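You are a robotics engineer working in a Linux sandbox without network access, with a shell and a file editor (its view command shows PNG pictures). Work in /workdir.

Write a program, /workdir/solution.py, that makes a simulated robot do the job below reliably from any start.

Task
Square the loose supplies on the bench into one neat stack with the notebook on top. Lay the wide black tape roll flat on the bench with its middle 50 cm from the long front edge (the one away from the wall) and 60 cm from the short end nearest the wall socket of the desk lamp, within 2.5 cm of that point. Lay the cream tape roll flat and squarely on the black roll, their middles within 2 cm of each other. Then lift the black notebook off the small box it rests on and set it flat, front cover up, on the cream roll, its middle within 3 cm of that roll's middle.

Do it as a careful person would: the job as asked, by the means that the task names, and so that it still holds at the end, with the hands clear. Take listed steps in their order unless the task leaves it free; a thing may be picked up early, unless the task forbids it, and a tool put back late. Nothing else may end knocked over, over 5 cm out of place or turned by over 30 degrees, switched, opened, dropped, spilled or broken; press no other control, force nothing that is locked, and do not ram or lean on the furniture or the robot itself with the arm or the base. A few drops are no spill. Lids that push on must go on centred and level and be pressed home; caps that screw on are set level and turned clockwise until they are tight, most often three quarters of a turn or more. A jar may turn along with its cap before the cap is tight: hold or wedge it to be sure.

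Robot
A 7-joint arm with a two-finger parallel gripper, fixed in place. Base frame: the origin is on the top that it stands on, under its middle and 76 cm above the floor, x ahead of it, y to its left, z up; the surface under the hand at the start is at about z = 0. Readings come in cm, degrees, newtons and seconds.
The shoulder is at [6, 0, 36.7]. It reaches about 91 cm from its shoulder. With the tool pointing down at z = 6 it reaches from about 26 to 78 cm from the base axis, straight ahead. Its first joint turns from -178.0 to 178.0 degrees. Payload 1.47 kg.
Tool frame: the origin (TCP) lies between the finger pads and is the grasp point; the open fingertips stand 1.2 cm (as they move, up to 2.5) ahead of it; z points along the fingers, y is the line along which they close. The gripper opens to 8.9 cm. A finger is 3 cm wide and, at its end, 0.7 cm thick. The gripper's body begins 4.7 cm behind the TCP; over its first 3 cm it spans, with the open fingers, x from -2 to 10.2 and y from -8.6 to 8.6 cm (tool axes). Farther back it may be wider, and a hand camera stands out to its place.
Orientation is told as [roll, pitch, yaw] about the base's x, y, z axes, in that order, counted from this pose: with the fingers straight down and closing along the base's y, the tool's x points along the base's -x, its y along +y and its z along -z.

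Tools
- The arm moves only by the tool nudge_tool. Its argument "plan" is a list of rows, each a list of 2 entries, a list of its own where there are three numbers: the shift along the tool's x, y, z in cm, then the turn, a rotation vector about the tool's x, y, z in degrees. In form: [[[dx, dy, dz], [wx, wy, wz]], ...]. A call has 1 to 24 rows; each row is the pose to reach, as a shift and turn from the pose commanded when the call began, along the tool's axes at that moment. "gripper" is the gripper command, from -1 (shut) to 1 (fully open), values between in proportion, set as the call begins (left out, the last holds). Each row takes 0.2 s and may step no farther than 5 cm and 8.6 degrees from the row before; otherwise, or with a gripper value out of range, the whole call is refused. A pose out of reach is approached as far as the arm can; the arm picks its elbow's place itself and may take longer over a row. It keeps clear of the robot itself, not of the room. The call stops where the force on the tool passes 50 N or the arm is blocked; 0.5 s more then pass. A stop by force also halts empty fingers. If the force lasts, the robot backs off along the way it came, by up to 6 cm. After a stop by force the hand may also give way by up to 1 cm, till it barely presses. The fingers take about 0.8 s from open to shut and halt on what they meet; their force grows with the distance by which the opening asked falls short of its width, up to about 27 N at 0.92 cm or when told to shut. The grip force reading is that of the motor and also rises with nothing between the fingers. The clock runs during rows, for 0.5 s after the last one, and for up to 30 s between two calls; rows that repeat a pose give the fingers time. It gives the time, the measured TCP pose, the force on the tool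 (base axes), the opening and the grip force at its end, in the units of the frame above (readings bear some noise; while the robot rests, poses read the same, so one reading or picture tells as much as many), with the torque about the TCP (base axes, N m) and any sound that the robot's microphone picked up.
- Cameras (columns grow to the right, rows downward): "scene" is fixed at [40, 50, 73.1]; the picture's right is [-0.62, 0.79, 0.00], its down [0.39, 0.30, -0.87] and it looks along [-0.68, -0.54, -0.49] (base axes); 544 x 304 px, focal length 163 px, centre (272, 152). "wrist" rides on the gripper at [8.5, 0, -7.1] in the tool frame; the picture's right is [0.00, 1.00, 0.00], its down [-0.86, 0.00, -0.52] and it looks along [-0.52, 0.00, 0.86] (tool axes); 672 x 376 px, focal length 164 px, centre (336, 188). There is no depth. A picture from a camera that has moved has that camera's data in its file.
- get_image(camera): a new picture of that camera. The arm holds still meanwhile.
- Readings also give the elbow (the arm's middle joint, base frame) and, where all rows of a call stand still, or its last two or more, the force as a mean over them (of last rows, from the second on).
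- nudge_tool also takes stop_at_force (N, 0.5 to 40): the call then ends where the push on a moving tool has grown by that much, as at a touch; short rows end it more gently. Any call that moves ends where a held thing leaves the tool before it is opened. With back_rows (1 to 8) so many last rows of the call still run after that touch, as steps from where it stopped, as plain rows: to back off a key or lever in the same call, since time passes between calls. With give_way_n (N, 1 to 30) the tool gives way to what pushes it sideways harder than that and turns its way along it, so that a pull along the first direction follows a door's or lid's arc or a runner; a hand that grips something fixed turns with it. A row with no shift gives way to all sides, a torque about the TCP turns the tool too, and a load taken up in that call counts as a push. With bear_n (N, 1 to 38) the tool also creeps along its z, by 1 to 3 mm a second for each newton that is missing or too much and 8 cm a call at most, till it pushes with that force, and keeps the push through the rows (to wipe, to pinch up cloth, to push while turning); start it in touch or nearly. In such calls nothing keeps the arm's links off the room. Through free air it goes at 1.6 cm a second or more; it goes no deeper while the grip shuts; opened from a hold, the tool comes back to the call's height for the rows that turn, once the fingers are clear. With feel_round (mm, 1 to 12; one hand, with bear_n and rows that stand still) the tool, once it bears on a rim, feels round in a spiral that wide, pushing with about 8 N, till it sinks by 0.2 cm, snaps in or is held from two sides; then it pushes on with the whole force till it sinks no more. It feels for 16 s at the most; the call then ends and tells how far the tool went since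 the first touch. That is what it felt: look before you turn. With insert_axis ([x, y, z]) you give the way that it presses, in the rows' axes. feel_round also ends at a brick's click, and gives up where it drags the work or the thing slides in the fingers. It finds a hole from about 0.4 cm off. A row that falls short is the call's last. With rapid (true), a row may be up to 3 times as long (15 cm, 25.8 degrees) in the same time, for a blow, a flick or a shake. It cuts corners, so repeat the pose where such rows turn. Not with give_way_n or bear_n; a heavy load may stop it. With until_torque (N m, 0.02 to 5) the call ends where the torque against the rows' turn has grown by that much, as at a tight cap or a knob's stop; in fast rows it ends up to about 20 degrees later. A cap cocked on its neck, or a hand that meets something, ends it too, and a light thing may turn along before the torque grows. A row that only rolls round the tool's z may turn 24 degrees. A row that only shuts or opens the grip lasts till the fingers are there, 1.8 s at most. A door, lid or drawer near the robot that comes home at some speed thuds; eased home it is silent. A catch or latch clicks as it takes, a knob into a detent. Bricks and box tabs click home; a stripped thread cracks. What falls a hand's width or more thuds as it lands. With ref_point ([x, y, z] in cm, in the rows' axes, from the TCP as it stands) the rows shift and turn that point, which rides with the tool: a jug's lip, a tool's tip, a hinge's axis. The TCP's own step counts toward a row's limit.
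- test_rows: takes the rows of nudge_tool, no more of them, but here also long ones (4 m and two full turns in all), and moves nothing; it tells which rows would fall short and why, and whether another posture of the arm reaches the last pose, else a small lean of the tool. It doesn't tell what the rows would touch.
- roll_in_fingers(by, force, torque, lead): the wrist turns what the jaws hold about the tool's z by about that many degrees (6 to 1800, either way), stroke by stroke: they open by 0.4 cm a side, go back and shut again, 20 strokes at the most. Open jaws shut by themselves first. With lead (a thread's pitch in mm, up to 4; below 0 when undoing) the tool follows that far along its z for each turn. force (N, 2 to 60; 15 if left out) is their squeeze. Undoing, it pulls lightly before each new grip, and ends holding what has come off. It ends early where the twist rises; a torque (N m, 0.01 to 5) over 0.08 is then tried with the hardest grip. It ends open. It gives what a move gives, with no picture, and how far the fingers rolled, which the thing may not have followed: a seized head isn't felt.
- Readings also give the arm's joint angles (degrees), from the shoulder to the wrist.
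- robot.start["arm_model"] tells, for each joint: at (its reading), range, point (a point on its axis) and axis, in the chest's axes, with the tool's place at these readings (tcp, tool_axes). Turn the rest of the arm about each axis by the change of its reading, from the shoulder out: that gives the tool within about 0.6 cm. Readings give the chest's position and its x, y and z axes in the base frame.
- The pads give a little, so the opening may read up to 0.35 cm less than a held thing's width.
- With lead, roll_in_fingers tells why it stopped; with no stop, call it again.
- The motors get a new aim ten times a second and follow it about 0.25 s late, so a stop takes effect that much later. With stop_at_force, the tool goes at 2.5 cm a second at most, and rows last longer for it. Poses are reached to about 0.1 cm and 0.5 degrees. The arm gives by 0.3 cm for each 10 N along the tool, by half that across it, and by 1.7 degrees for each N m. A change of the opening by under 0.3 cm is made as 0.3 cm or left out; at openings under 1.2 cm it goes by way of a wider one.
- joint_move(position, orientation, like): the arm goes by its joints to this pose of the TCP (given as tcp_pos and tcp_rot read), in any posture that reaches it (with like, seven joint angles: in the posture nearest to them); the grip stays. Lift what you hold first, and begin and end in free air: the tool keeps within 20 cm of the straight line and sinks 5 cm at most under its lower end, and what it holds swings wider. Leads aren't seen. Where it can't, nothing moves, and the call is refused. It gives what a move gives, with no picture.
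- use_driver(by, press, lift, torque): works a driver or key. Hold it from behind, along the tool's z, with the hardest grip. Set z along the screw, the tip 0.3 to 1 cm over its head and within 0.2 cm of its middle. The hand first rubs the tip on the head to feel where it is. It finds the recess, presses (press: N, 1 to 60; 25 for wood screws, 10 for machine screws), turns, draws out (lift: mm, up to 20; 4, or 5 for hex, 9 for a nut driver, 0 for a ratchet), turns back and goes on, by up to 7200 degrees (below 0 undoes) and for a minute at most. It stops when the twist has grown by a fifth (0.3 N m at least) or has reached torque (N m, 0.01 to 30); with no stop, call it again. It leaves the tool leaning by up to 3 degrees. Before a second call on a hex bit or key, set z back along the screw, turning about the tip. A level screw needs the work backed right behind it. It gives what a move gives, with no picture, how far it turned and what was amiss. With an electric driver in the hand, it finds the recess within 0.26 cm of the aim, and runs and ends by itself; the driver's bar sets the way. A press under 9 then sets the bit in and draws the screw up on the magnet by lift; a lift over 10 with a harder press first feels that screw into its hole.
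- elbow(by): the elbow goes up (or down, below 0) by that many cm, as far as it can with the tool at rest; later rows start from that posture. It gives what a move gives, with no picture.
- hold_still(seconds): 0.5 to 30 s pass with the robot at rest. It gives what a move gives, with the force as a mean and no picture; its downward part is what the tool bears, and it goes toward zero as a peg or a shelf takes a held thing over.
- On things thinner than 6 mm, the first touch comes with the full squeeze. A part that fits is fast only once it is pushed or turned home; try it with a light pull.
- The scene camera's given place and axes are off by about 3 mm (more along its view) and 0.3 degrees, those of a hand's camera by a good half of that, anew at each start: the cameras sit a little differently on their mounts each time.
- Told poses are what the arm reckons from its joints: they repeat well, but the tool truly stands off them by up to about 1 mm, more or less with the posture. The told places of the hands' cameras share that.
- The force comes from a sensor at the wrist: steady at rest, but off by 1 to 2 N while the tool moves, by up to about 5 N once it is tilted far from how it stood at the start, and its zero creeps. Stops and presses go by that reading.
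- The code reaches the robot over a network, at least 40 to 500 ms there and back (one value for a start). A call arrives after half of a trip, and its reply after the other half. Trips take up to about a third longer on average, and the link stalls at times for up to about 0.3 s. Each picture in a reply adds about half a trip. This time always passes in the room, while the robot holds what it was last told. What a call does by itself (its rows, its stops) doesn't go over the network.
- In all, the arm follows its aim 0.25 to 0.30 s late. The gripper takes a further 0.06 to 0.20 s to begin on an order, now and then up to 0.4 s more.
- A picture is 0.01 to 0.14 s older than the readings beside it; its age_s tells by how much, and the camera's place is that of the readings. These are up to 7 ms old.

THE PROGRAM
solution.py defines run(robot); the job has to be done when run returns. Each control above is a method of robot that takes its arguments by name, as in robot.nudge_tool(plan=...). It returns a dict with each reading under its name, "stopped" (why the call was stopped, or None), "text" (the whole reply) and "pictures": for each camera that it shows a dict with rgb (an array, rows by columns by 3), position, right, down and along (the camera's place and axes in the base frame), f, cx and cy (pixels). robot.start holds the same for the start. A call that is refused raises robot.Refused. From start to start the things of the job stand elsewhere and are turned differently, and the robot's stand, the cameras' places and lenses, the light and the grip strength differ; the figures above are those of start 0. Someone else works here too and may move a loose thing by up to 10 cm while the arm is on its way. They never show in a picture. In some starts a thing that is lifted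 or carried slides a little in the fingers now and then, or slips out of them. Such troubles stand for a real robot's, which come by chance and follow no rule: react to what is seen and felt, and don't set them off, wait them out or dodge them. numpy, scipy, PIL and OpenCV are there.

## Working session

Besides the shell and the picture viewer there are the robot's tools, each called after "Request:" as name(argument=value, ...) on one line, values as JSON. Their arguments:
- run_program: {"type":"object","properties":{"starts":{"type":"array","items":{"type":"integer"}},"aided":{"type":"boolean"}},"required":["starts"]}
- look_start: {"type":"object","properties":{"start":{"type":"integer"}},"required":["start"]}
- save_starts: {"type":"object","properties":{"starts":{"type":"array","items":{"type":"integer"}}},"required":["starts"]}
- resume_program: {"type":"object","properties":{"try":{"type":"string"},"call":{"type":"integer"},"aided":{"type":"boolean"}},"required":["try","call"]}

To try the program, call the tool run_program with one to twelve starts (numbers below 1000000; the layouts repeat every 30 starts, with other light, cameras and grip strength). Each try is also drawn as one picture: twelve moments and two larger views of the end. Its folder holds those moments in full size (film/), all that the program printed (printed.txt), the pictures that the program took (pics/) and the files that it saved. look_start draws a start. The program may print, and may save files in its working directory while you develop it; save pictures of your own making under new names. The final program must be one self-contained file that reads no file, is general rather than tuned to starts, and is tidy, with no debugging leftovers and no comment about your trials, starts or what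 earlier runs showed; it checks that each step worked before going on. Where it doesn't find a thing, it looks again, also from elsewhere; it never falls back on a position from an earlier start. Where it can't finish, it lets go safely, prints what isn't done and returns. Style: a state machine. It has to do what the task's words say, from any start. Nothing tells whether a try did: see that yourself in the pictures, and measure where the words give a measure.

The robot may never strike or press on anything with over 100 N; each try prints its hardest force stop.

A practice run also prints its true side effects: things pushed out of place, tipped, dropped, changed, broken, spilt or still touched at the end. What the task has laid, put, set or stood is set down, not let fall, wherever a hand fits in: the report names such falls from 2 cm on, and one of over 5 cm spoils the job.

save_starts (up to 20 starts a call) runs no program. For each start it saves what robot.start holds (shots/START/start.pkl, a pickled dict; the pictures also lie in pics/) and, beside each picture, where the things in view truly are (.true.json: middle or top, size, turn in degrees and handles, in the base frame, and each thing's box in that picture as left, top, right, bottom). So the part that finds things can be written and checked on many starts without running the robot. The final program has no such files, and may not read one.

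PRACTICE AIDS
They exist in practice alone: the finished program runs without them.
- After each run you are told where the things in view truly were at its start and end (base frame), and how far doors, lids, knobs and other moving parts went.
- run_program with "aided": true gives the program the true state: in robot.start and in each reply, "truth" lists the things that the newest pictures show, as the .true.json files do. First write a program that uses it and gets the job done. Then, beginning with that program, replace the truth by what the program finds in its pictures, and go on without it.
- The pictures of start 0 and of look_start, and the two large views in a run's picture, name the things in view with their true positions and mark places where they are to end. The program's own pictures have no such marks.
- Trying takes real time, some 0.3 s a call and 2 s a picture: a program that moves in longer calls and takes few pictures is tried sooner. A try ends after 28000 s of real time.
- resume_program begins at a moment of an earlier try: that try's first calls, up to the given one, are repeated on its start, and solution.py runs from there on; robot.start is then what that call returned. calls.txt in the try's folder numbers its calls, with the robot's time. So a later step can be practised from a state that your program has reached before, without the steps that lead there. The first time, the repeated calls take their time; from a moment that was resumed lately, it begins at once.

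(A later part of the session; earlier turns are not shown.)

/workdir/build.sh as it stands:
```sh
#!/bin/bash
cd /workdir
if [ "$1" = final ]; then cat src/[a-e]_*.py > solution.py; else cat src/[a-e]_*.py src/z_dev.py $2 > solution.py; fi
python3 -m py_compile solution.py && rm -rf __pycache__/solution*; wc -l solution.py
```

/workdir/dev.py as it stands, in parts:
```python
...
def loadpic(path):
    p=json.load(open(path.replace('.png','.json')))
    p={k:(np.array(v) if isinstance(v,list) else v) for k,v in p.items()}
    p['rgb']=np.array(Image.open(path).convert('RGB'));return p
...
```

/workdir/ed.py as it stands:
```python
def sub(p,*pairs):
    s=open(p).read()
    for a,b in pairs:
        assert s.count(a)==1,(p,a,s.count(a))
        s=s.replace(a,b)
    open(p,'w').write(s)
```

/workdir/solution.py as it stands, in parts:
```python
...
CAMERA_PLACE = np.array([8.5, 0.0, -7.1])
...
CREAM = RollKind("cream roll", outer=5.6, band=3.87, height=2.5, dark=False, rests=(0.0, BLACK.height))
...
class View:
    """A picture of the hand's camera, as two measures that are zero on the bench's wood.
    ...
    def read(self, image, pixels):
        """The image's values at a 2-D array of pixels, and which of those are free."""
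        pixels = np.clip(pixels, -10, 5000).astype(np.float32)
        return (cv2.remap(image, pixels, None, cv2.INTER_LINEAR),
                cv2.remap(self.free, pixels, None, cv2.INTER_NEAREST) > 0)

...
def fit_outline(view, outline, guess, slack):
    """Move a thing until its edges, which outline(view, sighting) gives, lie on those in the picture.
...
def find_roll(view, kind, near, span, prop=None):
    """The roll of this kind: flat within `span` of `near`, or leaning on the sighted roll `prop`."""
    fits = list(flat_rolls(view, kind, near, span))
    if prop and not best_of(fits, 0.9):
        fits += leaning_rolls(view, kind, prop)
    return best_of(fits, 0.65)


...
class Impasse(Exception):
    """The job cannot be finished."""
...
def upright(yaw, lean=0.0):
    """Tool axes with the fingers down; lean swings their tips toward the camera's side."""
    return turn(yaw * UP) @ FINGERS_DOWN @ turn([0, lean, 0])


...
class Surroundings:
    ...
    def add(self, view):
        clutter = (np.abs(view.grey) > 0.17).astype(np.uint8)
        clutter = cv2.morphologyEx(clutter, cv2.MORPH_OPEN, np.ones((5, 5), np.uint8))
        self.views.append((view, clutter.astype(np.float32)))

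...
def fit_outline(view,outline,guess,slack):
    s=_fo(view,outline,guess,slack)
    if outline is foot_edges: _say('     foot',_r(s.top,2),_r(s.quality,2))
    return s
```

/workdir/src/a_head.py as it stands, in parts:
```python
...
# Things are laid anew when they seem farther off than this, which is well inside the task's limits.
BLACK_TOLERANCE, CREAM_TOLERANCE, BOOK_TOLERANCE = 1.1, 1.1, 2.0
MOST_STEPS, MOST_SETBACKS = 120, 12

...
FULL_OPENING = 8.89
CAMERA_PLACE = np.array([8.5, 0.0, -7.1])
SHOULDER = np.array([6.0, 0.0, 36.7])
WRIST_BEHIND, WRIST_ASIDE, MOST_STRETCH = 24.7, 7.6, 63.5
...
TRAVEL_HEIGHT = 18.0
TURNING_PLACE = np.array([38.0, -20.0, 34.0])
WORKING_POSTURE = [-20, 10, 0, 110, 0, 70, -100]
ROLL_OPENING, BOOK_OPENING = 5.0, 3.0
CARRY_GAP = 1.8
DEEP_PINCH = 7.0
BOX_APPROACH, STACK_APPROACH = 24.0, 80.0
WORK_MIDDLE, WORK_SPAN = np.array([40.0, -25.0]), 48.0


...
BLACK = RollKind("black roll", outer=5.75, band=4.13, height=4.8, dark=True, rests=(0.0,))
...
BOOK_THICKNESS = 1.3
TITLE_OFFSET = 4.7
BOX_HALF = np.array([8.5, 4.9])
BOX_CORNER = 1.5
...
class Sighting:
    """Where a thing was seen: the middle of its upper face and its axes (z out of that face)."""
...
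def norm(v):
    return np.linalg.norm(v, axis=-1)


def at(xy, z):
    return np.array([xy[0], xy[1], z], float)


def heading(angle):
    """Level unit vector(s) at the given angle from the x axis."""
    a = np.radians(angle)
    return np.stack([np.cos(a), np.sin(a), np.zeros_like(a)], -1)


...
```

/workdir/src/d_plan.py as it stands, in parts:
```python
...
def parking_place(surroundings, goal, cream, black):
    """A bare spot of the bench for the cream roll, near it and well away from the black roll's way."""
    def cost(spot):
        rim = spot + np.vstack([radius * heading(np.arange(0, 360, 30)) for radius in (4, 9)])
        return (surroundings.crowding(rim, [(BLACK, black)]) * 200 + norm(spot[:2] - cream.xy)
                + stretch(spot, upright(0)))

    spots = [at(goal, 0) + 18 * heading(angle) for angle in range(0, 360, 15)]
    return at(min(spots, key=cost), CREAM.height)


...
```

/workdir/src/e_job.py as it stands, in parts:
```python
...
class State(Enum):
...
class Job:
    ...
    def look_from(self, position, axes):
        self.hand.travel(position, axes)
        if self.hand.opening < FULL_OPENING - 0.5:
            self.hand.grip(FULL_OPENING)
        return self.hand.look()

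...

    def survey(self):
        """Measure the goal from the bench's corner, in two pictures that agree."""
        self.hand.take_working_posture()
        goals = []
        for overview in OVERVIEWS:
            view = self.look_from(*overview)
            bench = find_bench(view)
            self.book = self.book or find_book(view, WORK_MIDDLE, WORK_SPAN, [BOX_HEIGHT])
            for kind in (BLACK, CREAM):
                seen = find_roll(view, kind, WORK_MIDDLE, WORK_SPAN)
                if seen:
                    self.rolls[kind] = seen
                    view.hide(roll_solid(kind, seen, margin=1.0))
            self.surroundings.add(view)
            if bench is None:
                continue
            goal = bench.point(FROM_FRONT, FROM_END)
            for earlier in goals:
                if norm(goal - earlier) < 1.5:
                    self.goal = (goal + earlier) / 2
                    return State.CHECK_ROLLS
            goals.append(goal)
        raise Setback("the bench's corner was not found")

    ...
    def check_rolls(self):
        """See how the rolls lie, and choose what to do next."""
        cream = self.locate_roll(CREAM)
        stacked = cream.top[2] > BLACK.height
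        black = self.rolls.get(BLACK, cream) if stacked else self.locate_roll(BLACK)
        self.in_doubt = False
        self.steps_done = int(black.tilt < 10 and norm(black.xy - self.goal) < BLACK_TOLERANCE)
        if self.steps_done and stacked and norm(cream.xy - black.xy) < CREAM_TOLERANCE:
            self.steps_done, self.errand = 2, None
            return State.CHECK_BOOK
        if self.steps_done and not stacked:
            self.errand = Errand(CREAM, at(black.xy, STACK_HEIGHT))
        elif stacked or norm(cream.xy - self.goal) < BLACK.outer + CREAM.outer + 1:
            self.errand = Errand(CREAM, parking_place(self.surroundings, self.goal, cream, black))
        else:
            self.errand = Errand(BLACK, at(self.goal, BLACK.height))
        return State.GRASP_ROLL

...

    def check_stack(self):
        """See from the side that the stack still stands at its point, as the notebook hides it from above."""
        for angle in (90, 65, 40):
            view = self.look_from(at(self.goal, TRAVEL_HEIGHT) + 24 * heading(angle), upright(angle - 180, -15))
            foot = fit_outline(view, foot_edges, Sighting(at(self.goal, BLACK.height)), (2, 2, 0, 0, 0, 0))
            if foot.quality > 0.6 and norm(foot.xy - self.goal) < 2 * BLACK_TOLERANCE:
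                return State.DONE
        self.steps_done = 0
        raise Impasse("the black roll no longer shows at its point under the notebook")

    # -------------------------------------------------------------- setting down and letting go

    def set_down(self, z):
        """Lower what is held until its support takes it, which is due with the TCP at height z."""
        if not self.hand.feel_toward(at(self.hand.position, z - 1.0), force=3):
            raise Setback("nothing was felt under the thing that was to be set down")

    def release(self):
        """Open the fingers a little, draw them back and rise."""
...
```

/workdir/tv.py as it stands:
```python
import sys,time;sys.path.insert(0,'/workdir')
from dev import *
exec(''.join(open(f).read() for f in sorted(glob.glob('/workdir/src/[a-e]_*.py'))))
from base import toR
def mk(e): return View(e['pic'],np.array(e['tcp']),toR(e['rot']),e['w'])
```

View /workdir/pics/o1.png

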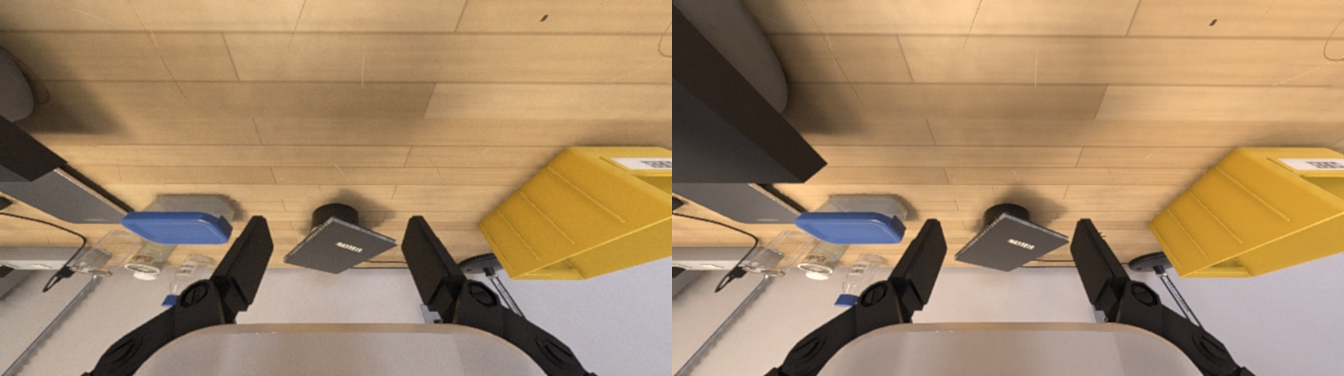

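```bash
cd /workdir && python3 - <<'E'
from ed import sub
sub('src/a_head.py',('''BLACK_TOLERANCE, CREAM_TOLERANCE, BOOK_TOLERANCE = 1.1, 1.1, 2.0
''','''BLACK_TOLERANCE, CREAM_TOLERANCE, BOOK_TOLERANCE = 1.1, 1.1, 1.8
SIDE_VIEW_TOLERANCE = 2.2
'''),
('''CAMERA_PLACE = np.array([8.5, 0.0, -7.1])
''','''CAMERA_PLACE = np.array([8.5, 0.0, -7.1])       # in the tool's axes
'''),
('''TURNING_PLACE = np.array([38.0, -20.0, 34.0])
WORKING_POSTURE = [-20, 10, 0, 110, 0, 70, -100]
ROLL_OPENING, BOOK_OPENING = 5.0, 3.0
CARRY_GAP = 1.8
DEEP_PINCH = 7.0
BOX_APPROACH, STACK_APPROACH = 24.0, 80.0
WORK_MIDDLE, WORK_SPAN = np.array([40.0, -25.0]), 48.0
''','''TURNING_PLACE = np.array([38.0, -20.0, 34.0])   # free air in which the hand can turn over
WORKING_POSTURE = [-20, 10, 0, 110, 0, 70, -100]
ROLL_OPENING, BOOK_OPENING = 5.0, 3.0
CARRY_GAP = 1.8                                 # under a carried roll, so that a slip is a short fall
DEEP_PINCH = 7.0                                # fingertips this near the notebook's middle hold it level
BOX_APPROACH, STACK_APPROACH = 24.0, 80.0       # headings from which the level arm has room
WORK_MIDDLE, WORK_SPAN = np.array([40.0, -25.0]), 48.0      # the part of the bench that is searched
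'''),
('''TITLE_OFFSET = 4.7
''','''TITLE_OFFSET = 4.7      # of the title from the middle of the front cover
'''))
s=open('src/e_job.py').read()
a=s.index('    def check_stack');b=s.index('    # -------------------------------------------------------------- setting down')
s=s[:a]+'''    def check_stack(self):
        if not self.black_stands_at(self.goal):
            self.steps_done = 0
            raise Impasse("the black roll no longer shows at its point under the notebook")
        return State.DONE

'''+s[b:]
open('src/e_job.py','w').write(s)
sub('src/e_job.py',('''    def survey(self):''','''    def black_stands_at(self, xy):
        """Whether a view from the side shows the black roll there, under what hides it from above."""
        for angle in (90, 65, 40):
            view = self.look_from(at(xy, TRAVEL_HEIGHT) + 24 * heading(angle), upright(angle - 180, -15))
            foot = fit_outline(view, foot_edges, Sighting(at(xy, BLACK.height)), (2, 2, 0, 0, 0, 0))
            if foot.quality > 0.6 and norm(foot.xy - xy) < SIDE_VIEW_TOLERANCE:
                return True
        return False

    def survey(self):'''),
('''        if self.steps_done and stacked and norm(cream.xy - black.xy) < CREAM_TOLERANCE:
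''','''        centred = stacked and norm(cream.xy - black.xy) < CREAM_TOLERANCE
        if self.steps_done and centred and self.black_stands_at(cream.xy):
'''))
E
./build.sh final; awk 'length>120' solution.py; python3 - <<'E'
import ast,re
src=open('/workdir/solution.py').read();t=ast.parse(src)
names=set()
for n in ast.walk(t):
    if isinstance(n,(ast.FunctionDef,ast.ClassDef)): names.add(n.name)
    if isinstance(n,ast.Name) and isinstance(n.ctx,ast.Store): names.add(n.id)
    if isinstance(n,ast.Attribute) and isinstance(n.ctx,ast.Store): names.add(n.attr)
    if isinstance(n,ast.alias): names.add(n.asname or n.name)
print([n for n in names if len(re.findall(r'\b'+n+r'\b',src))<2])
E
sed -n '/- the job$/,/def grasp_roll/p' solution.py
```

```text
1096 solution.py
['pinch_book', 'check_book', 'survey', 'check_stack', 'lay_roll', 'carry_roll', 'draw_book', 'grasp_roll', 'lay_book', 'carry_book', 'check_rolls']
# ------------------------------------------------------------------ the job

class State(Enum):
    SURVEY = auto()
    CHECK_ROLLS = auto()
    GRASP_ROLL = auto()
    CARRY_ROLL = auto()
    LAY_ROLL = auto()
    CHECK_BOOK = auto()
    PINCH_BOOK = auto()
    DRAW_BOOK = auto()
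    CARRY_BOOK = auto()
    LAY_BOOK = auto()
    CHECK_STACK = auto()
    LET_GO = auto()
    DONE = auto()


class Job:
    """The state machine. Each state is the method of its name, and returns the next state."""

    def __init__(self, robot):
        self.robot = robot
        self.hand = Hand(robot)
        self.surroundings = Surroundings()
        self.goal = None        # the measured point of the bench
        self.rolls = {}         # the latest sighting of each kind of roll
        self.book = None        # the latest sighting of the notebook
        self.box = None         # the outline of the box's lid, once the notebook has been shifted on it
        self.errand = self.grasp = self.pinch = None
        self.refuge = None      # a pose at which the thing in the fingers can be set down safely
        self.steps_done = 0     # how many of the task's three steps were last seen to hold
        self.in_doubt = False   # whether something has gone wrong since the rolls were last seen
        self.setbacks = 0
        self.failed_grasps = []

    def run(self):
        state, steps = State.SURVEY, 0
        while state is not State.DONE:
            steps += 1
            if steps > MOST_STEPS or self.setbacks > MOST_SETBACKS:
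                return self.give_up("too many tries have failed")
            try:
                state = getattr(self, state.name.lower())()
            except (Setback, self.robot.Refused) as setback:
                print(f"{state.name}: {setback}")
                self.setbacks += 1
                state = State.LET_GO
            except Impasse as impasse:
                return self.give_up(impasse)
        print("The stack is made.")

    def give_up(self, reason):
        try:
            self.let_go()
        except (Setback, self.robot.Refused) as setback:
            print(f"The hand could not get clear: {setback}")
        steps = ["the black roll at its point", "the cream roll on the black roll", "the notebook on the cream roll"]
        print(f"Not done, since {reason}: {'; '.join(steps[self.steps_done:])}.")

    # -------------------------------------------------------------- looking

    def look_from(self, position, axes):
        self.hand.travel(position, axes)
        if self.hand.opening < FULL_OPENING - 0.5:
            self.hand.grip(FULL_OPENING)
        return self.hand.look()

    def search(self, name, find, last):
        """Look from above where a thing was last seen, then above wherever an overview shows it."""
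        for overview in [None] + 2 * OVERVIEWS:
            if overview is not None:
                last = find(self.look_from(*overview), WORK_MIDDLE, WORK_SPAN)
            seen = last and find(self.look_from(*vantage(last.top)), last.xy, 25)
            if seen and norm(seen.xy - last.xy) > 12:
                seen = find(self.look_from(*vantage(seen.top)), seen.xy, 12)
            if seen:
                return seen
        raise Impasse(f"the {name} was not found lying as it can be taken")

    def spot_roll(self, kind, view, near, span):
        return find_roll(view, kind, near, span, prop=self.rolls.get(CREAM if kind is BLACK else BLACK))

    def locate_roll(self, kind):
        self.rolls[kind] = self.search(kind.name, partial(self.spot_roll, kind), self.rolls.get(kind))
        return self.rolls[kind]

    def black_stands_at(self, xy):
        """Whether a view from the side shows the black roll there, under what hides it from above."""
        for angle in (90, 65, 40):
            view = self.look_from(at(xy, TRAVEL_HEIGHT) + 24 * heading(angle), upright(angle - 180, -15))
            foot = fit_outline(view, foot_edges, Sighting(at(xy, BLACK.height)), (2, 2, 0, 0, 0, 0))
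            if foot.quality > 0.6 and norm(foot.xy - xy) < SIDE_VIEW_TOLERANCE:
                return True
        return False

    def survey(self):
        """Measure the goal from the bench's corner, in two pictures that agree."""
        self.hand.take_working_posture()
        goals = []
        for overview in OVERVIEWS:
            view = self.look_from(*overview)
            bench = find_bench(view)
            self.book = self.book or find_book(view, WORK_MIDDLE, WORK_SPAN, [BOX_HEIGHT])
            for kind in (BLACK, CREAM):
                seen = find_roll(view, kind, WORK_MIDDLE, WORK_SPAN)
                if seen:
                    self.rolls[kind] = seen
                    view.hide(roll_solid(kind, seen, margin=1.0))
            self.surroundings.add(view)
            if bench is None:
                continue
            goal = bench.point(FROM_FRONT, FROM_END)
            for earlier in goals:
                if norm(goal - earlier) < 1.5:
                    self.goal = (goal + earlier) / 2
                    return State.CHECK_ROLLS
            goals.append(goal)
        raise Setback("the bench's corner was not found")

    # -------------------------------------------------------------- the rolls

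    def check_rolls(self):
        """See how the rolls lie, and choose what to do next."""
        cream = self.locate_roll(CREAM)
        stacked = cream.top[2] > BLACK.height
        black = self.rolls.get(BLACK, cream) if stacked else self.locate_roll(BLACK)
        self.in_doubt = False
        self.steps_done = int(black.tilt < 10 and norm(black.xy - self.goal) < BLACK_TOLERANCE)
        centred = stacked and norm(cream.xy - black.xy) < CREAM_TOLERANCE
        if self.steps_done and centred and self.black_stands_at(cream.xy):
            self.steps_done, self.errand = 2, None
            return State.CHECK_BOOK
        if self.steps_done and not stacked:
            self.errand = Errand(CREAM, at(black.xy, STACK_HEIGHT))
        elif stacked or norm(cream.xy - self.goal) < BLACK.outer + CREAM.outer + 1:
            self.errand = Errand(CREAM, parking_place(self.surroundings, self.goal, cream, black))
        else:
            self.errand = Errand(BLACK, at(self.goal, BLACK.height))
        return State.GRASP_ROLL

    def other_rolls(self):
        return [(kind, seen) for kind, seen in self.rolls.items() if kind is not self.errand.kind]

    def grasp_roll(self):
```

```bash
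cd /workdir && python3 - <<'E'
from ed import sub
sub('src/d_plan.py',('"""A bare spot of the bench for the cream roll, near it and well away from the black roll\'s way."""','"""A bare spot of the bench for the cream roll, clear of the goal and easy to reach."""'))
E
./build.sh final; grep -n "open(\|truth\|_say\|import" solution.py; cat > meas.py <<'E'
# measure the rolls in the program's own pictures of unaided runs: last top view of each
from tv import *
import os
cv2.setNumThreads(1)
for d in sorted(sum([glob.glob(f'runs/{a}_start*') for a in sys.argv[1:]],[])):
    last=None
    for f in sorted(glob.glob(d+'/pics/*_wrist.png'))[1:]:
        p=loadpic(f)
        if p['along'][2]>-.93 or not 30<p['position'][2]<36: continue
        z=-0.52*0+0;A=np.array([p['right'],p['down'],p['along']])
        tool=A.T@np.array([[0,1,0],[-.856,0,-.517],[-.517,0,.856]]);v=View(p,p['position']-tool@CAMERA_PLACE,tool,8.89)
        s=find_roll(v,CREAM,p['position'][:2],14)
        if s and s.top[2]>7: last=s
    print(d[5:],'cream on black at',last and np.round(last.xy,1).tolist())
E
```

```text
1096 solution.py
7:from dataclasses import dataclass, field
8:from enum import Enum, auto
9:from functools import partial
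11:import cv2
12:import numpy as np
13:from scipy.optimize import least_squares
14:from scipy.spatial.transform import Rotation
```

Request:
run_program(starts=[1020,1021,1022,1023,1024,1025,1026,1027,1028,1029,1030,1031])

```text
start 1020: the program ran to its end; ended at 175 s after 112 calls; force stops 0; side effects: none; picture: runs/018_start1020/film.png
truly, at the start (base frame, cm): duct tape middle [56.2, -23.1, 2.4], turned 88.0 degrees; lab bench top [-10.0, -27.5, 0.0], turned -90.0 degrees; masking tape middle [60.0, -40.0, 1.3], turned -90.0 degrees; notebook middle [10.0, -30.0, 7.4], turned -90.0 degrees; cap middle [-7.0, -59.0, 12.9], turned 180.0 degrees; ballast pot middle [-8.0, -45.0, 4.3], turned 180.0 degrees; lab bottle middle [-7.0, -59.0, 6.8], turned 180.0 degrees; lab beaker middle [-18.5, -44.0, 4.8], turned -180.0 degrees; bench scale middle [-14.0, -24.0, 0.9], turned -180.0 degrees; dial middle [-23.0, -61.0, 4.8], turned to 0.0 degrees (shut 0.0, open 355.0); timer middle [-23.0, -61.0, 1.7], turned -180.0 degrees
truly, at the end (base frame, cm): duct tape middle [39.5, -34.9, 2.4], turned 85.0 degrees; lab bench top [-10.0, -27.5, 0.0], turned -90.0 degrees; notebook middle [39.7, -34.2, 8.0], turned -34.0 degrees; lid middle [10.0, -30.0, 5.9], turned 0.0 degrees; spares box middle [10.0, -30.0, 3.0], turned 0.0 degrees
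truly, parts that move: dial turns from 0 (shut) to 355 (open) degrees: 0 at the start, 0 to 0 on the way, 0 at the end; desk lamp switch slides from 0 (shut) to 2 (open) mm: -0 at the start, -0 to -0 on the way, -0 at the end; bench scale tare button slides from 0 (shut) to 2 (open) mm: -0 at the start, -0 to -0 on the way, -0 at the end
The stack is made.

start 1021: the program ran to its end; ended at 180 s after 112 calls; force stops 0; side effects: none; picture: runs/018_start1021/film.png
truly, at the start (base frame, cm): duct tape middle [48.3, -25.7, 2.4], turned -96.0 degrees; masking tape middle [55.0, -40.0, 1.3], turned -90.0 degrees; notebook middle [5.0, -30.0, 7.4], turned -90.0 degrees
truly, at the end (base frame, cm): duct tape middle [34.9, -34.7, 2.4], turned -93.0 degrees; lab bench top [-15.0, -27.5, 0.0], turned -90.0 degrees; notebook middle [34.9, -34.6, 8.0], turned -34.0 degrees; lid middle [5.0, -30.0, 5.9], turned 0.0 degrees; spares box middle [5.0, -30.0, 3.0], turned 0.0 degrees
truly, parts that move: dial turns from 0 (shut) to 355 (open) degrees: 0 at the start, 0 to 0 on the way, 0 at the end; bench scale tare button slides from 0 (shut) to 2 (open) mm: -0 at the start, -0 to -0 on the way, -0 at the end
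The stack is made.

start 1022: the program ran to its end; ended at 179 s after 112 calls; force stops 0; side effects: none; picture: runs/018_start1022/film.png
truly, at the start (base frame, cm): duct tape middle [55.3, -12.3, 2.4], turned 169.0 degrees; masking tape middle [60.0, -40.0, 1.3], turned -90.0 degrees; notebook middle [10.0, -30.0, 7.4], turned -90.0 degrees; cube bin middle [83.0, -26.0, 6.3], turned 180.0 degrees; cube middle [86.0, -26.0, 2.0], turned -102.0 degrees
truly, at the end (base frame, cm): duct tape middle [39.5, -35.2, 2.4], turned 165.0 degrees; lab bench top [-10.0, -27.5, 0.0], turned -90.0 degrees; notebook middle [38.8, -34.8, 8.0], turned -34.0 degrees; lid middle [10.0, -30.0, 5.9], turned 0.0 degrees; spares box middle [10.0, -30.0, 3.0], turned 0.0 degrees
truly, parts that move: dial turns from 0 (shut) to 355 (open) degrees: 0 at the start, 0 to 0 on the way, 0 at the end; bench scale tare button slides from 0 (shut) to 2 (open) mm: -0 at the start, -0 to -0 on the way, -0 at the end
The stack is made.

start 1023: the program ran to its end; ended at 185 s after 112 calls; force stops 0; side effects: none; picture: runs/018_start1023/film.png
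truly, at the start (base frame, cm): duct tape middle [59.9, -26.1, 2.4], turned -87.0 degrees; masking tape middle [65.0, -40.0, 1.3], turned -90.0 degrees; notebook middle [15.0, -30.0, 7.4], turned -90.0 degrees; ballast pot middle [-3.0, -45.0, 4.3], turned 180.0 degrees
truly, at the end (base frame, cm): duct tape middle [45.2, -34.9, 2.4], turned -82.0 degrees; lab bench top [-5.0, -27.5, 0.0], turned -90.0 degrees; notebook middle [44.9, -35.4, 8.0], turned -34.0 degrees; lid middle [15.0, -30.0, 5.9], turned 0.0 degrees; spares box middle [15.0, -30.0, 3.0], turned 0.0 degrees
truly, parts that move: dial turns from 0 (shut) to 355 (open) degrees: 0 at the start, 0 to 0 on the way, 0 at the end; bench scale tare button slides from 0 (shut) to 2 (open) mm: -0 at the start, -0 to -0 on the way, -0 at the end
The stack is made.

start 1024: the program ran to its end; ended at 179 s after 107 calls; force stops 0; side effects: none; picture: runs/018_start1024/film.png
truly, at the start (base frame, cm): duct tape middle [67.6, -18.2, 2.4], turned -63.0 degrees; lab bench top [0.0, -27.5, 0.0], turned -90.0 degrees; masking tape middle [70.0, -40.0, 1.3], turned -90.0 degrees; notebook middle [20.0, -30.0, 7.4], turned -90.0 degrees
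truly, at the end (base frame, cm): duct tape middle [50.1, -34.8, 2.4], turned -62.0 degrees; lab bench top [0.0, -27.5, 0.0], turned -90.0 degrees; notebook middle [50.0, -34.7, 8.0], turned -33.0 degrees; lid middle [20.0, -30.0, 5.9], turned 0.0 degrees; spares box middle [20.0, -30.0, 3.0], turned 0.0 degrees
truly, parts that move: dial turns from 0 (shut) to 355 (open) degrees: 0 at the start, 0 to 0 on the way, 0 at the end; bench scale tare button slides from 0 (shut) to 2 (open) mm: -0 at the start, -0 to -0 on the way, -0 at the end
The stack is made.

start 1025: the program ran to its end; ended at 171 s after 106 calls; force stops 0; side effects: none; picture: runs/018_start1025/film.png
truly, at the start (base frame, cm): duct tape middle [61.2, -16.8, 2.4], turned -10.0 degrees; lab bench top [-5.0, -27.5, 0.0], turned -90.0 degrees; masking tape middle [65.0, -40.0, 1.3], turned -90.0 degrees; notebook middle [15.0, -30.0, 7.4], turned -90.0 degrees; cube bin middle [88.0, -26.0, 6.3], turned 180.0 degrees
truly, at the end (base frame, cm): duct tape middle [45.2, -34.9, 2.4], turned -10.0 degrees; lab bench top [-5.0, -27.5, 0.0], turned -90.0 degrees; notebook middle [44.8, -35.1, 8.0], turned -33.0 degrees; lid middle [15.0, -30.0, 5.9], turned 0.0 degrees; spares box middle [15.0, -30.0, 3.0], turned 0.0 degrees
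truly, parts that move: bench scale tare button slides from 0 (shut) to 2 (open) mm: -0 at the start, -0 to -0 on the way, -0 at the end; dial turns from 0 (shut) to 355 (open) degrees: 0 at the start, 0 to 0 on the way, 0 at the end
The stack is made.

start 1026: the program ran to its end; ended at 171 s after 108 calls; force stops 0; side effects: none; picture: runs/018_start1026/film.png
truly, at the start (base frame, cm): duct tape middle [59.3, -7.9, 2.4], turned 83.0 degrees; masking tape middle [65.0, -40.0, 1.3], turned -90.0 degrees; notebook middle [15.0, -30.0, 7.4], turned -90.0 degrees; lid middle [15.0, -30.0, 5.9], turned 0.0 degrees; spares box middle [15.0, -30.0, 3.0], turned 0.0 degrees; ballast pot middle [-3.0, -45.0, 4.3], turned 180.0 degrees; cap middle [-2.0, -59.0, 12.9], turned 180.0 degrees; lab bottle middle [-2.0, -59.0, 6.8], turned 180.0 degrees; bench scale middle [-9.0, -24.0, 0.9], turned 180.0 degrees
truly, at the end (base frame, cm): duct tape middle [44.7, -34.7, 2.4], turned 84.0 degrees; lab bench top [-5.0, -27.5, 0.0], turned -90.0 degrees; notebook middle [44.4, -34.4, 8.0], turned -34.0 degrees; lid middle [15.0, -30.0, 5.9], turned 0.0 degrees; spares box middle [15.0, -30.0, 3.0], turned 0.0 degrees
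truly, parts that move: dial turns from 0 (shut) to 355 (open) degrees: 0 at the start, 0 to 0 on the way, 0 at the end; bench scale tare button slides from 0 (shut) to 2 (open) mm: -0 at the start, -0 to -0 on the way, -0 at the end
The stack is made.

start 1027: the program ran to its end; ended at 168 s after 109 calls; force stops 0; side effects: none; picture: runs/018_start1027/film.png
truly, at the start (base frame, cm): duct tape middle [61.1, -23.9, 2.4], turned -29.0 degrees; lab bench top [-5.0, -27.5, 0.0], turned -90.0 degrees; masking tape middle [65.0, -40.0, 1.3], turned -90.0 degrees; notebook middle [15.0, -30.0, 7.4], turned -90.0 degrees; cube bin middle [88.0, -26.0, 6.3], turned -180.0 degrees
truly, at the end (base frame, cm): duct tape middle [44.4, -35.2, 2.4], turned -40.0 degrees; lab bench top [-5.0, -27.5, 0.0], turned -90.0 degrees; notebook middle [43.8, -35.1, 8.0], turned -35.0 degrees; lid middle [15.0, -30.0, 5.9], turned 0.0 degrees; spares box middle [15.0, -30.0, 3.0], turned 0.0 degrees
truly, parts that move: dial turns from 0 (shut) to 355 (open) degrees: 0 at the start, 0 to 0 on the way, 0 at the end; bench scale tare button slides from 0 (shut) to 2 (open) mm: -0 at the start, -0 to -0 on the way, -0 at the end
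CARRY_ROLL: the black roll has slid in the fingers
The stack is made.

start 1028: the program ran to its end; ended at 199 s after 112 calls; force stops 0; side effects: none; picture: runs/018_start1028/film.png
truly, at the start (base frame, cm): duct tape middle [59.5, -14.3, 2.4], turned -25.0 degrees; lab bench top [-5.0, -27.5, 0.0], turned -90.0 degrees; masking tape middle [62.6, -44.9, 1.3], turned 89.0 degrees; notebook middle [15.0, -30.0, 7.4], turned -90.0 degrees
truly, at the end (base frame, cm): duct tape middle [44.5, -35.2, 2.4], turned -28.0 degrees; lab bench top [-5.0, -27.5, 0.0], turned -90.0 degrees; notebook middle [43.9, -34.9, 8.0], turned -34.0 degrees; lid middle [15.0, -30.0, 5.9], turned 0.0 degrees; spares box middle [15.0, -30.0, 3.0], turned 0.0 degrees
truly, parts that move: dial turns from 0 (shut) to 355 (open) degrees: 0 at the start, 0 to 0 on the way, 0 at the end; bench scale tare button slides from 0 (shut) to 2 (open) mm: -0 at the start, -0 to -0 on the way, -0 at the end
The stack is made.

start 1029: the program ran to its end; ended at 172 s after 106 calls; force stops 0; side effects: none; picture: runs/018_start1029/film.png
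truly, at the start (base frame, cm): duct tape middle [57.6, -17.5, 2.4], turned 176.0 degrees; lab bench top [-10.0, -27.5, 0.0], turned -90.0 degrees; masking tape middle [60.0, -40.0, 1.3], turned -90.0 degrees; notebook middle [10.0, -30.0, 7.4], turned -90.0 degrees; cap middle [-7.0, -59.0, 12.9], turned 180.0 degrees; ballast pot middle [-8.0, -45.0, 4.3], turned 180.0 degrees; lab bottle middle [-7.0, -59.0, 6.8], turned 180.0 degrees; lab beaker middle [-18.5, -44.0, 4.8], turned 180.0 degrees; bench scale middle [-14.0, -24.0, 0.9], turned 180.0 degrees
truly, at the end (base frame, cm): duct tape middle [39.7, -35.1, 2.4], turned 176.0 degrees; lab bench top [-10.0, -27.5, 0.0], turned -90.0 degrees; notebook middle [39.6, -34.7, 8.0], turned -34.0 degrees; lid middle [10.0, -30.0, 5.9], turned 0.0 degrees; spares box middle [10.0, -30.0, 3.0], turned 0.0 degrees
truly, parts that move: dial turns from 0 (shut) to 355 (open) degrees: 0 at the start, 0 to 0 on the way, 0 at the end; bench scale tare button slides from 0 (shut) to 2 (open) mm: -0 at the start, -0 to -0 on the way, -0 at the end
The stack is made.

start 1030: the program ran to its end; ended at 185 s after 105 calls; force stops 0; side effects: none; picture: runs/018_start1030/film.png
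truly, at the start (base frame, cm): duct tape middle [58.2, -23.0, 2.4], turned 126.0 degrees; lab bench top [-5.0, -27.5, 0.0], turned -90.0 degrees; masking tape middle [65.0, -40.0, 1.3], turned -90.0 degrees; notebook middle [15.0, -30.0, 7.4], turned -90.0 degrees; cap middle [-2.0, -59.0, 12.9], turned 180.0 degrees; ballast pot middle [-3.0, -45.0, 4.3], turned 180.0 degrees; lab bottle middle [-2.0, -59.0, 6.8], turned 180.0 degrees; lab beaker middle [-13.5, -44.0, 4.8], turned -180.0 degrees; bench scale middle [-9.0, -24.0, 0.9], turned -180.0 degrees
truly, at the end (base frame, cm): duct tape middle [44.5, -34.9, 2.4], turned 126.0 degrees; lab bench top [-5.0, -27.5, 0.0], turned -90.0 degrees; notebook middle [44.3, -34.9, 8.0], turned -34.0 degrees; lid middle [15.0, -30.0, 5.9], turned 0.0 degrees; spares box middle [15.0, -30.0, 3.0], turned 0.0 degrees
truly, parts that move: dial turns from 0 (shut) to 355 (open) degrees: 0 at the start, 0 to 0 on the way, 0 at the end; bench scale tare button slides from 0 (shut) to 2 (open) mm: -0 at the start, -0 to -0 on the way, -0 at the end
The stack is made.

start 1031: the program ran to its end; ended at 191 s after 107 calls; force stops 0; side effects: none; picture: runs/018_start1031/film.png
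truly, at the start (base frame, cm): duct tape middle [66.5, -8.5, 2.4], turned -148.0 degrees; masking tape middle [70.0, -40.0, 1.3], turned -90.0 degrees; notebook middle [20.0, -30.0, 7.4], turned -90.0 degrees; spares box middle [20.0, -30.0, 3.0], turned 0.0 degrees
truly, at the end (base frame, cm): duct tape middle [49.5, -34.5, 2.4], turned -148.0 degrees; lab bench top [0.0, -27.5, 0.0], turned -90.0 degrees; masking tape middle [50.1, -34.4, 6.1], turned -88.0 degrees; notebook middle [50.6, -34.3, 8.0], turned -34.0 degrees; lid middle [20.0, -30.0, 5.9], turned 0.0 degrees; spares box middle [20.0, -30.0, 3.0], turned 0.0 degrees
truly, parts that move: dial turns from 0 (shut) to 355 (open) degrees: 0 at the start, 0 to 0 on the way, 0 at the end; bench scale tare button slides from 0 (shut) to 2 (open) mm: -0 at the start, -0 to -0 on the way, -0 at the end
The stack is made.
```

```bash
cd /workdir && cp solution.py final_v1.py && python3 meas.py 018
```

```text
018_start1020 cream on black at [39.6, -34.5]
018_start1021 cream on black at [35.0, -34.6]
018_start1022 cream on black at [38.9, -35.0]
018_start1023 cream on black at [45.2, -35.3]
018_start1024 cream on black at [50.1, -34.8]
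018_start1025 cream on black at [45.1, -35.2]
018_start1026 cream on black at [44.5, -34.6]
018_start1027 cream on black at [44.2, -34.8]
018_start1028 cream on black at [44.3, -35.0]
018_start1029 cream on black at [39.7, -35.0]
018_start1030 cream on black at [44.4, -34.9]
018_start1031 cream on black at [50.5, -34.3]
```

Request:
run_program(starts=[1032,1033,1034,1035,1036,1037,1038,1039,1040,1041,1042,1043])

```text
start 1032: the program ran to its end; ended at 178 s after 109 calls; force stops 0; side effects: none; picture: runs/019_start1032/film.png
truly, at the start (base frame, cm): duct tape middle [65.0, -20.0, 2.4], turned -90.0 degrees; lab bench top [0.0, -27.5, 0.0], turned -90.0 degrees; masking tape middle [66.7, -47.8, 1.3], turned -5.0 degrees; notebook middle [20.0, -30.0, 7.4], turned -90.0 degrees
truly, at the end (base frame, cm): duct tape middle [50.6, -35.1, 2.4], turned -90.0 degrees; lab bench top [0.0, -27.5, 0.0], turned -90.0 degrees; notebook middle [50.5, -35.3, 8.0], turned -33.0 degrees; lid middle [20.0, -30.0, 5.9], turned 0.0 degrees; spares box middle [20.0, -30.0, 3.0], turned 0.0 degrees
truly, parts that move: dial turns from 0 (shut) to 355 (open) degrees: 0 at the start, 0 to 0 on the way, 0 at the end; bench scale tare button slides from 0 (shut) to 2 (open) mm: -0 at the start, -0 to -0 on the way, -0 at the end
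The stack is made.

start 1033: the program ran to its end; ended at 167 s after 108 calls; force stops 0; side effects: none; picture: runs/019_start1033/film.png
truly, at the start (base frame, cm): duct tape middle [61.3, -14.8, 2.4], turned 75.0 degrees; masking tape middle [65.0, -40.0, 1.3], turned -90.0 degrees; notebook middle [15.0, -30.0, 7.4], turned -90.0 degrees; spares box middle [15.0, -30.0, 3.0], turned 0.0 degrees
truly, at the end (base frame, cm): duct tape middle [44.3, -35.5, 2.4], turned 72.0 degrees; lab bench top [-5.0, -27.5, 0.0], turned -90.0 degrees; notebook middle [43.3, -35.5, 8.0], turned -34.0 degrees; lid middle [15.0, -30.0, 5.9], turned 0.0 degrees; spares box middle [15.0, -30.0, 3.0], turned 0.0 degrees
truly, parts that move: dial turns from 0 (shut) to 355 (open) degrees: 0 at the start, 0 to 0 on the way, 0 at the end; bench scale tare button slides from 0 (shut) to 2 (open) mm: -0 at the start, -0 to -0 on the way, -0 at the end
The stack is made.

start 1034: the program ran to its end; ended at 169 s after 106 calls; force stops 0; side effects: none; picture: runs/019_start1034/film.png
truly, at the start (base frame, cm): duct tape middle [60.4, -8.9, 2.4], turned -130.0 degrees; lab bench top [-5.0, -27.5, 0.0], turned -90.0 degrees; masking tape middle [65.0, -40.0, 1.3], turned -90.0 degrees; notebook middle [15.0, -30.0, 7.4], turned -90.0 degrees
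truly, at the end (base frame, cm): duct tape middle [44.5, -34.8, 2.4], turned -127.0 degrees; lab bench top [-5.0, -27.5, 0.0], turned -90.0 degrees; notebook middle [44.4, -34.7, 8.0], turned -34.0 degrees; lid middle [15.0, -30.0, 5.9], turned 0.0 degrees; spares box middle [15.0, -30.0, 3.0], turned 0.0 degrees
truly, parts that move: dial turns from 0 (shut) to 355 (open) degrees: 0 at the start, 0 to 0 on the way, 0 at the end; bench scale tare button slides from 0 (shut) to 2 (open) mm: -0 at the start, -0 to -0 on the way, -0 at the end
The stack is made.

start 1035: the program ran to its end; ended at 179 s after 109 calls; force stops 0; side effects: none; picture: runs/019_start1035/film.png
truly, at the start (base frame, cm): duct tape middle [59.1, -16.8, 2.4], turned -145.0 degrees; lab bench top [-5.0, -27.5, 0.0], turned -90.0 degrees; masking tape middle [65.0, -40.0, 1.3], turned -90.0 degrees; notebook middle [15.0, -30.0, 7.4], turned -90.0 degrees
truly, at the end (base frame, cm): duct tape middle [44.4, -35.4, 2.4], turned -148.0 degrees; lab bench top [-5.0, -27.5, 0.0], turned -90.0 degrees; notebook middle [43.9, -34.8, 8.0], turned -34.0 degrees; lid middle [15.0, -30.0, 5.9], turned 0.0 degrees; spares box middle [15.0, -30.0, 3.0], turned 0.0 degrees
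truly, parts that move: dial turns from 0 (shut) to 355 (open) degrees: 0 at the start, 0 to 0 on the way, 0 at the end; bench scale tare button slides from 0 (shut) to 2 (open) mm: -0 at the start, -0 to -0 on the way, -0 at the end
The stack is made.

start 1036: the program ran to its end; ended at 172 s after 107 calls; force stops 0; side effects: none; picture: runs/019_start1036/film.png
truly, at the start (base frame, cm): duct tape middle [61.2, -25.2, 2.4], turned -76.0 degrees; lab bench top [-5.0, -27.5, 0.0], turned -90.0 degrees; masking tape middle [65.0, -40.0, 1.3], turned -90.0 degrees; notebook middle [15.0, -30.0, 7.4], turned -90.0 degrees
truly, at the end (base frame, cm): duct tape middle [45.0, -35.0, 2.4], turned -75.0 degrees; lab bench top [-5.0, -27.5, 0.0], turned -90.0 degrees; notebook middle [44.5, -34.9, 8.0], turned -34.0 degrees; lid middle [15.0, -30.0, 5.9], turned 0.0 degrees; spares box middle [15.0, -30.0, 3.0], turned 0.0 degrees
truly, parts that move: bench scale tare button slides from 0 (shut) to 2 (open) mm: -0 at the start, -0 to -0 on the way, -0 at the end; dial turns from 0 (shut) to 355 (open) degrees: 0 at the start, 0 to 0 on the way, 0 at the end
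The stack is made.

start 1037: the program ran to its end; ended at 215 s after 107 calls; force stops 0; side effects: none; picture: runs/019_start1037/film.png
truly, at the start (base frame, cm): duct tape middle [58.4, -7.6, 2.4], turned -124.0 degrees; lab bench top [-10.0, -27.5, 0.0], turned -90.0 degrees; masking tape middle [60.0, -40.0, 1.3], turned -90.0 degrees; notebook middle [10.0, -30.0, 7.4], turned -90.0 degrees; cube bin middle [83.0, -26.0, 6.3], turned 180.0 degrees
truly, at the end (base frame, cm): duct tape middle [40.0, -35.0, 2.4], turned -125.0 degrees; lab bench top [-10.0, -27.5, 0.0], turned -90.0 degrees; notebook middle [39.7, -34.8, 8.0], turned -35.0 degrees; lid middle [10.0, -30.0, 5.9], turned 0.0 degrees; spares box middle [10.0, -30.0, 3.0], turned 0.0 degrees
truly, parts that move: desk lamp switch slides from 0 (shut) to 2 (open) mm: -0 at the start, -0 to -0 on the way, -0 at the end; bench scale tare button slides from 0 (shut) to 2 (open) mm: -0 at the start, -0 to -0 on the way, -0 at the end; dial turns from 0 (shut) to 355 (open) degrees: 0 at the start, 0 to 0 on the way, 0 at the end
The stack is made.

start 1038: the program ran to its end; ended at 216 s after 108 calls; force stops 0; side effects: none; picture: runs/019_start1038/film.png
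truly, at the start (base frame, cm): duct tape middle [53.2, -12.3, 2.4], turned 77.0 degrees; lab bench top [-10.0, -27.5, 0.0], turned -90.0 degrees; masking tape middle [60.0, -40.0, 1.3], turned -90.0 degrees; notebook middle [10.0, -30.0, 7.4], turned -90.0 degrees
truly, at the end (base frame, cm): duct tape middle [40.0, -34.8, 2.4], turned 77.0 degrees; lab bench top [-10.0, -27.5, 0.0], turned -90.0 degrees; notebook middle [40.1, -34.5, 8.0], turned -34.0 degrees; lid middle [10.0, -30.0, 5.9], turned 0.0 degrees; spares box middle [10.0, -30.0, 3.0], turned 0.0 degrees
truly, parts that move: dial turns from 0 (shut) to 355 (open) degrees: 0 at the start, 0 to 0 on the way, 0 at the end; bench scale tare button slides from 0 (shut) to 2 (open) mm: -0 at the start, -0 to -0 on the way, -0 at the end
The stack is made.

start 1039: the program ran to its end; ended at 187 s after 107 calls; force stops 0; side effects: none; picture: runs/019_start1039/film.png
truly, at the start (base frame, cm): duct tape middle [55.0, -20.0, 2.4], turned -90.0 degrees; masking tape middle [56.9, -39.0, 1.3], turned 85.0 degrees; notebook middle [10.0, -30.0, 7.4], turned -90.0 degrees; spares box middle [10.0, -30.0, 3.0], turned 0.0 degrees; cap middle [-7.0, -59.0, 12.9], turned 180.0 degrees
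truly, at the end (base frame, cm): duct tape middle [39.9, -34.5, 2.4], turned -89.0 degrees; lab bench top [-10.0, -27.5, 0.0], turned -90.0 degrees; notebook middle [39.7, -34.5, 8.0], turned -34.0 degrees; lid middle [10.0, -30.0, 5.9], turned 0.0 degrees; spares box middle [10.0, -30.0, 3.0], turned 0.0 degrees
truly, parts that move: dial turns from 0 (shut) to 355 (open) degrees: 0 at the start, 0 to 0 on the way, 0 at the end; bench scale tare button slides from 0 (shut) to 2 (open) mm: -0 at the start, -0 to -0 on the way, -0 at the end
The stack is made.

start 1040: the program ran to its end; ended at 191 s after 107 calls; force stops 0; side effects: none; picture: runs/019_start1040/film.png
truly, at the start (base frame, cm): duct tape middle [62.8, -17.1, 2.4], turned 43.0 degrees; masking tape middle [65.0, -40.0, 1.3], turned -90.0 degrees; notebook middle [15.0, -30.0, 7.4], turned -90.0 degrees; spares box middle [15.0, -30.0, 3.0], turned 0.0 degrees
truly, at the end (base frame, cm): duct tape middle [44.5, -34.8, 2.4], turned 42.0 degrees; lab bench top [-5.0, -27.5, 0.0], turned -90.0 degrees; notebook middle [44.3, -34.1, 8.0], turned -34.0 degrees; lid middle [15.0, -30.0, 5.9], turned 0.0 degrees; spares box middle [15.0, -30.0, 3.0], turned 0.0 degrees
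truly, parts that move: dial turns from 0 (shut) to 355 (open) degrees: 0 at the start, 0 to 0 on the way, 0 at the end; bench scale tare button slides from 0 (shut) to 2 (open) mm: -0 at the start, -0 to -0 on the way, -0 at the end
The stack is made.

start 1041: the program ran to its end; ended at 184 s after 114 calls; force stops 0; side effects: none; picture: runs/019_start1041/film.png
truly, at the start (base frame, cm): duct tape middle [68.4, -26.1, 2.4], turned -11.0 degrees; lab bench top [0.0, -27.5, 0.0], turned -90.0 degrees; masking tape middle [70.0, -40.0, 1.3], turned -90.0 degrees; notebook middle [20.0, -30.0, 7.4], turned -90.0 degrees
truly, at the end (base frame, cm): duct tape middle [50.1, -34.7, 2.4], turned -10.0 degrees; lab bench top [0.0, -27.5, 0.0], turned -90.0 degrees; notebook middle [50.3, -34.0, 8.0], turned -34.0 degrees; lid middle [20.0, -30.0, 5.9], turned 0.0 degrees; spares box middle [20.0, -30.0, 3.0], turned 0.0 degrees
truly, parts that move: bench scale tare button slides from 0 (shut) to 2 (open) mm: -0 at the start, -0 to -0 on the way, -0 at the end; dial turns from 0 (shut) to 355 (open) degrees: 0 at the start, 0 to 0 on the way, 0 at the end
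The stack is made.

start 1042: the program ran to its end; ended at 186 s after 108 calls; force stops 0; side effects: none; picture: runs/019_start1042/film.png
truly, at the start (base frame, cm): duct tape middle [58.7, -12.8, 2.4], turned -142.0 degrees; masking tape middle [65.0, -40.0, 1.3], turned -90.0 degrees; notebook middle [15.0, -30.0, 7.4], turned -90.0 degrees; cap middle [-2.0, -59.0, 12.9], turned 180.0 degrees; spares box middle [15.0, -30.0, 3.0], turned 0.0 degrees; ballast pot middle [-3.0, -45.0, 4.3], turned 180.0 degrees; lab bottle middle [-2.0, -59.0, 6.8], turned 180.0 degrees; lab beaker middle [-13.5, -44.0, 4.8], turned 180.0 degrees; bench scale middle [-9.0, -24.0, 0.9], turned 180.0 degrees
truly, at the end (base frame, cm): duct tape middle [44.5, -35.5, 2.4], turned -144.0 degrees; lab bench top [-5.0, -27.5, 0.0], turned -90.0 degrees; notebook middle [44.3, -34.6, 8.0], turned -34.0 degrees; lid middle [15.0, -30.0, 5.9], turned 0.0 degrees; spares box middle [15.0, -30.0, 3.0], turned 0.0 degrees
truly, parts that move: dial turns from 0 (shut) to 355 (open) degrees: 0 at the start, 0 to 0 on the way, 0 at the end; bench scale tare button slides from 0 (shut) to 2 (open) mm: -0 at the start, -0 to -0 on the way, -0 at the end
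The stack is made.

start 1043: the program ran to its end; ended at 184 s after 107 calls; force stops 0; side effects: none; picture: runs/019_start1043/film.png
truly, at the start (base frame, cm): duct tape middle [62.8, -14.2, 2.4], turned -17.0 degrees; lab bench top [-5.0, -27.5, 0.0], turned -90.0 degrees; masking tape middle [65.0, -40.0, 1.3], turned -90.0 degrees; notebook middle [15.0, -30.0, 7.4], turned -90.0 degrees; ballast pot middle [-3.0, -45.0, 4.3], turned 180.0 degrees; cap middle [-2.0, -59.0, 12.9], turned 180.0 degrees; bench scale middle [-9.0, -24.0, 0.9], turned 180.0 degrees; lab bottle middle [-2.0, -59.0, 6.8], turned 180.0 degrees
truly, at the end (base frame, cm): duct tape middle [44.6, -34.8, 2.4], turned -15.0 degrees; lab bench top [-5.0, -27.5, 0.0], turned -90.0 degrees; notebook middle [44.4, -34.7, 8.0], turned -34.0 degrees; lid middle [15.0, -30.0, 5.9], turned 0.0 degrees; spares box middle [15.0, -30.0, 3.0], turned 0.0 degrees
truly, parts that move: dial turns from 0 (shut) to 355 (open) degrees: 0 at the start, 0 to 0 on the way, 0 at the end; bench scale tare button slides from 0 (shut) to 2 (open) mm: -0 at the start, -0 to -0 on the way, -0 at the end
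CARRY_ROLL: the black roll has slid in the fingers
The stack is made.
```

```bash
cd /workdir && python3 meas.py 019
```

```text
019_start1032 cream on black at [50.7, -35.2]
019_start1033 cream on black at [43.6, -35.5]
019_start1034 cream on black at [44.5, -34.6]
019_start1035 cream on black at [44.2, -34.9]
019_start1036 cream on black at [44.8, -35.1]
019_start1037 cream on black at [39.9, -34.5]
019_start1038 cream on black at [40.2, -34.6]
019_start1039 cream on black at [39.8, -34.7]
019_start1040 cream on black at [44.4, -34.3]
019_start1041 cream on black at [50.3, -34.2]
019_start1042 cream on black at [44.5, -34.8]
019_start1043 cream on black at [44.6, -34.9]
```

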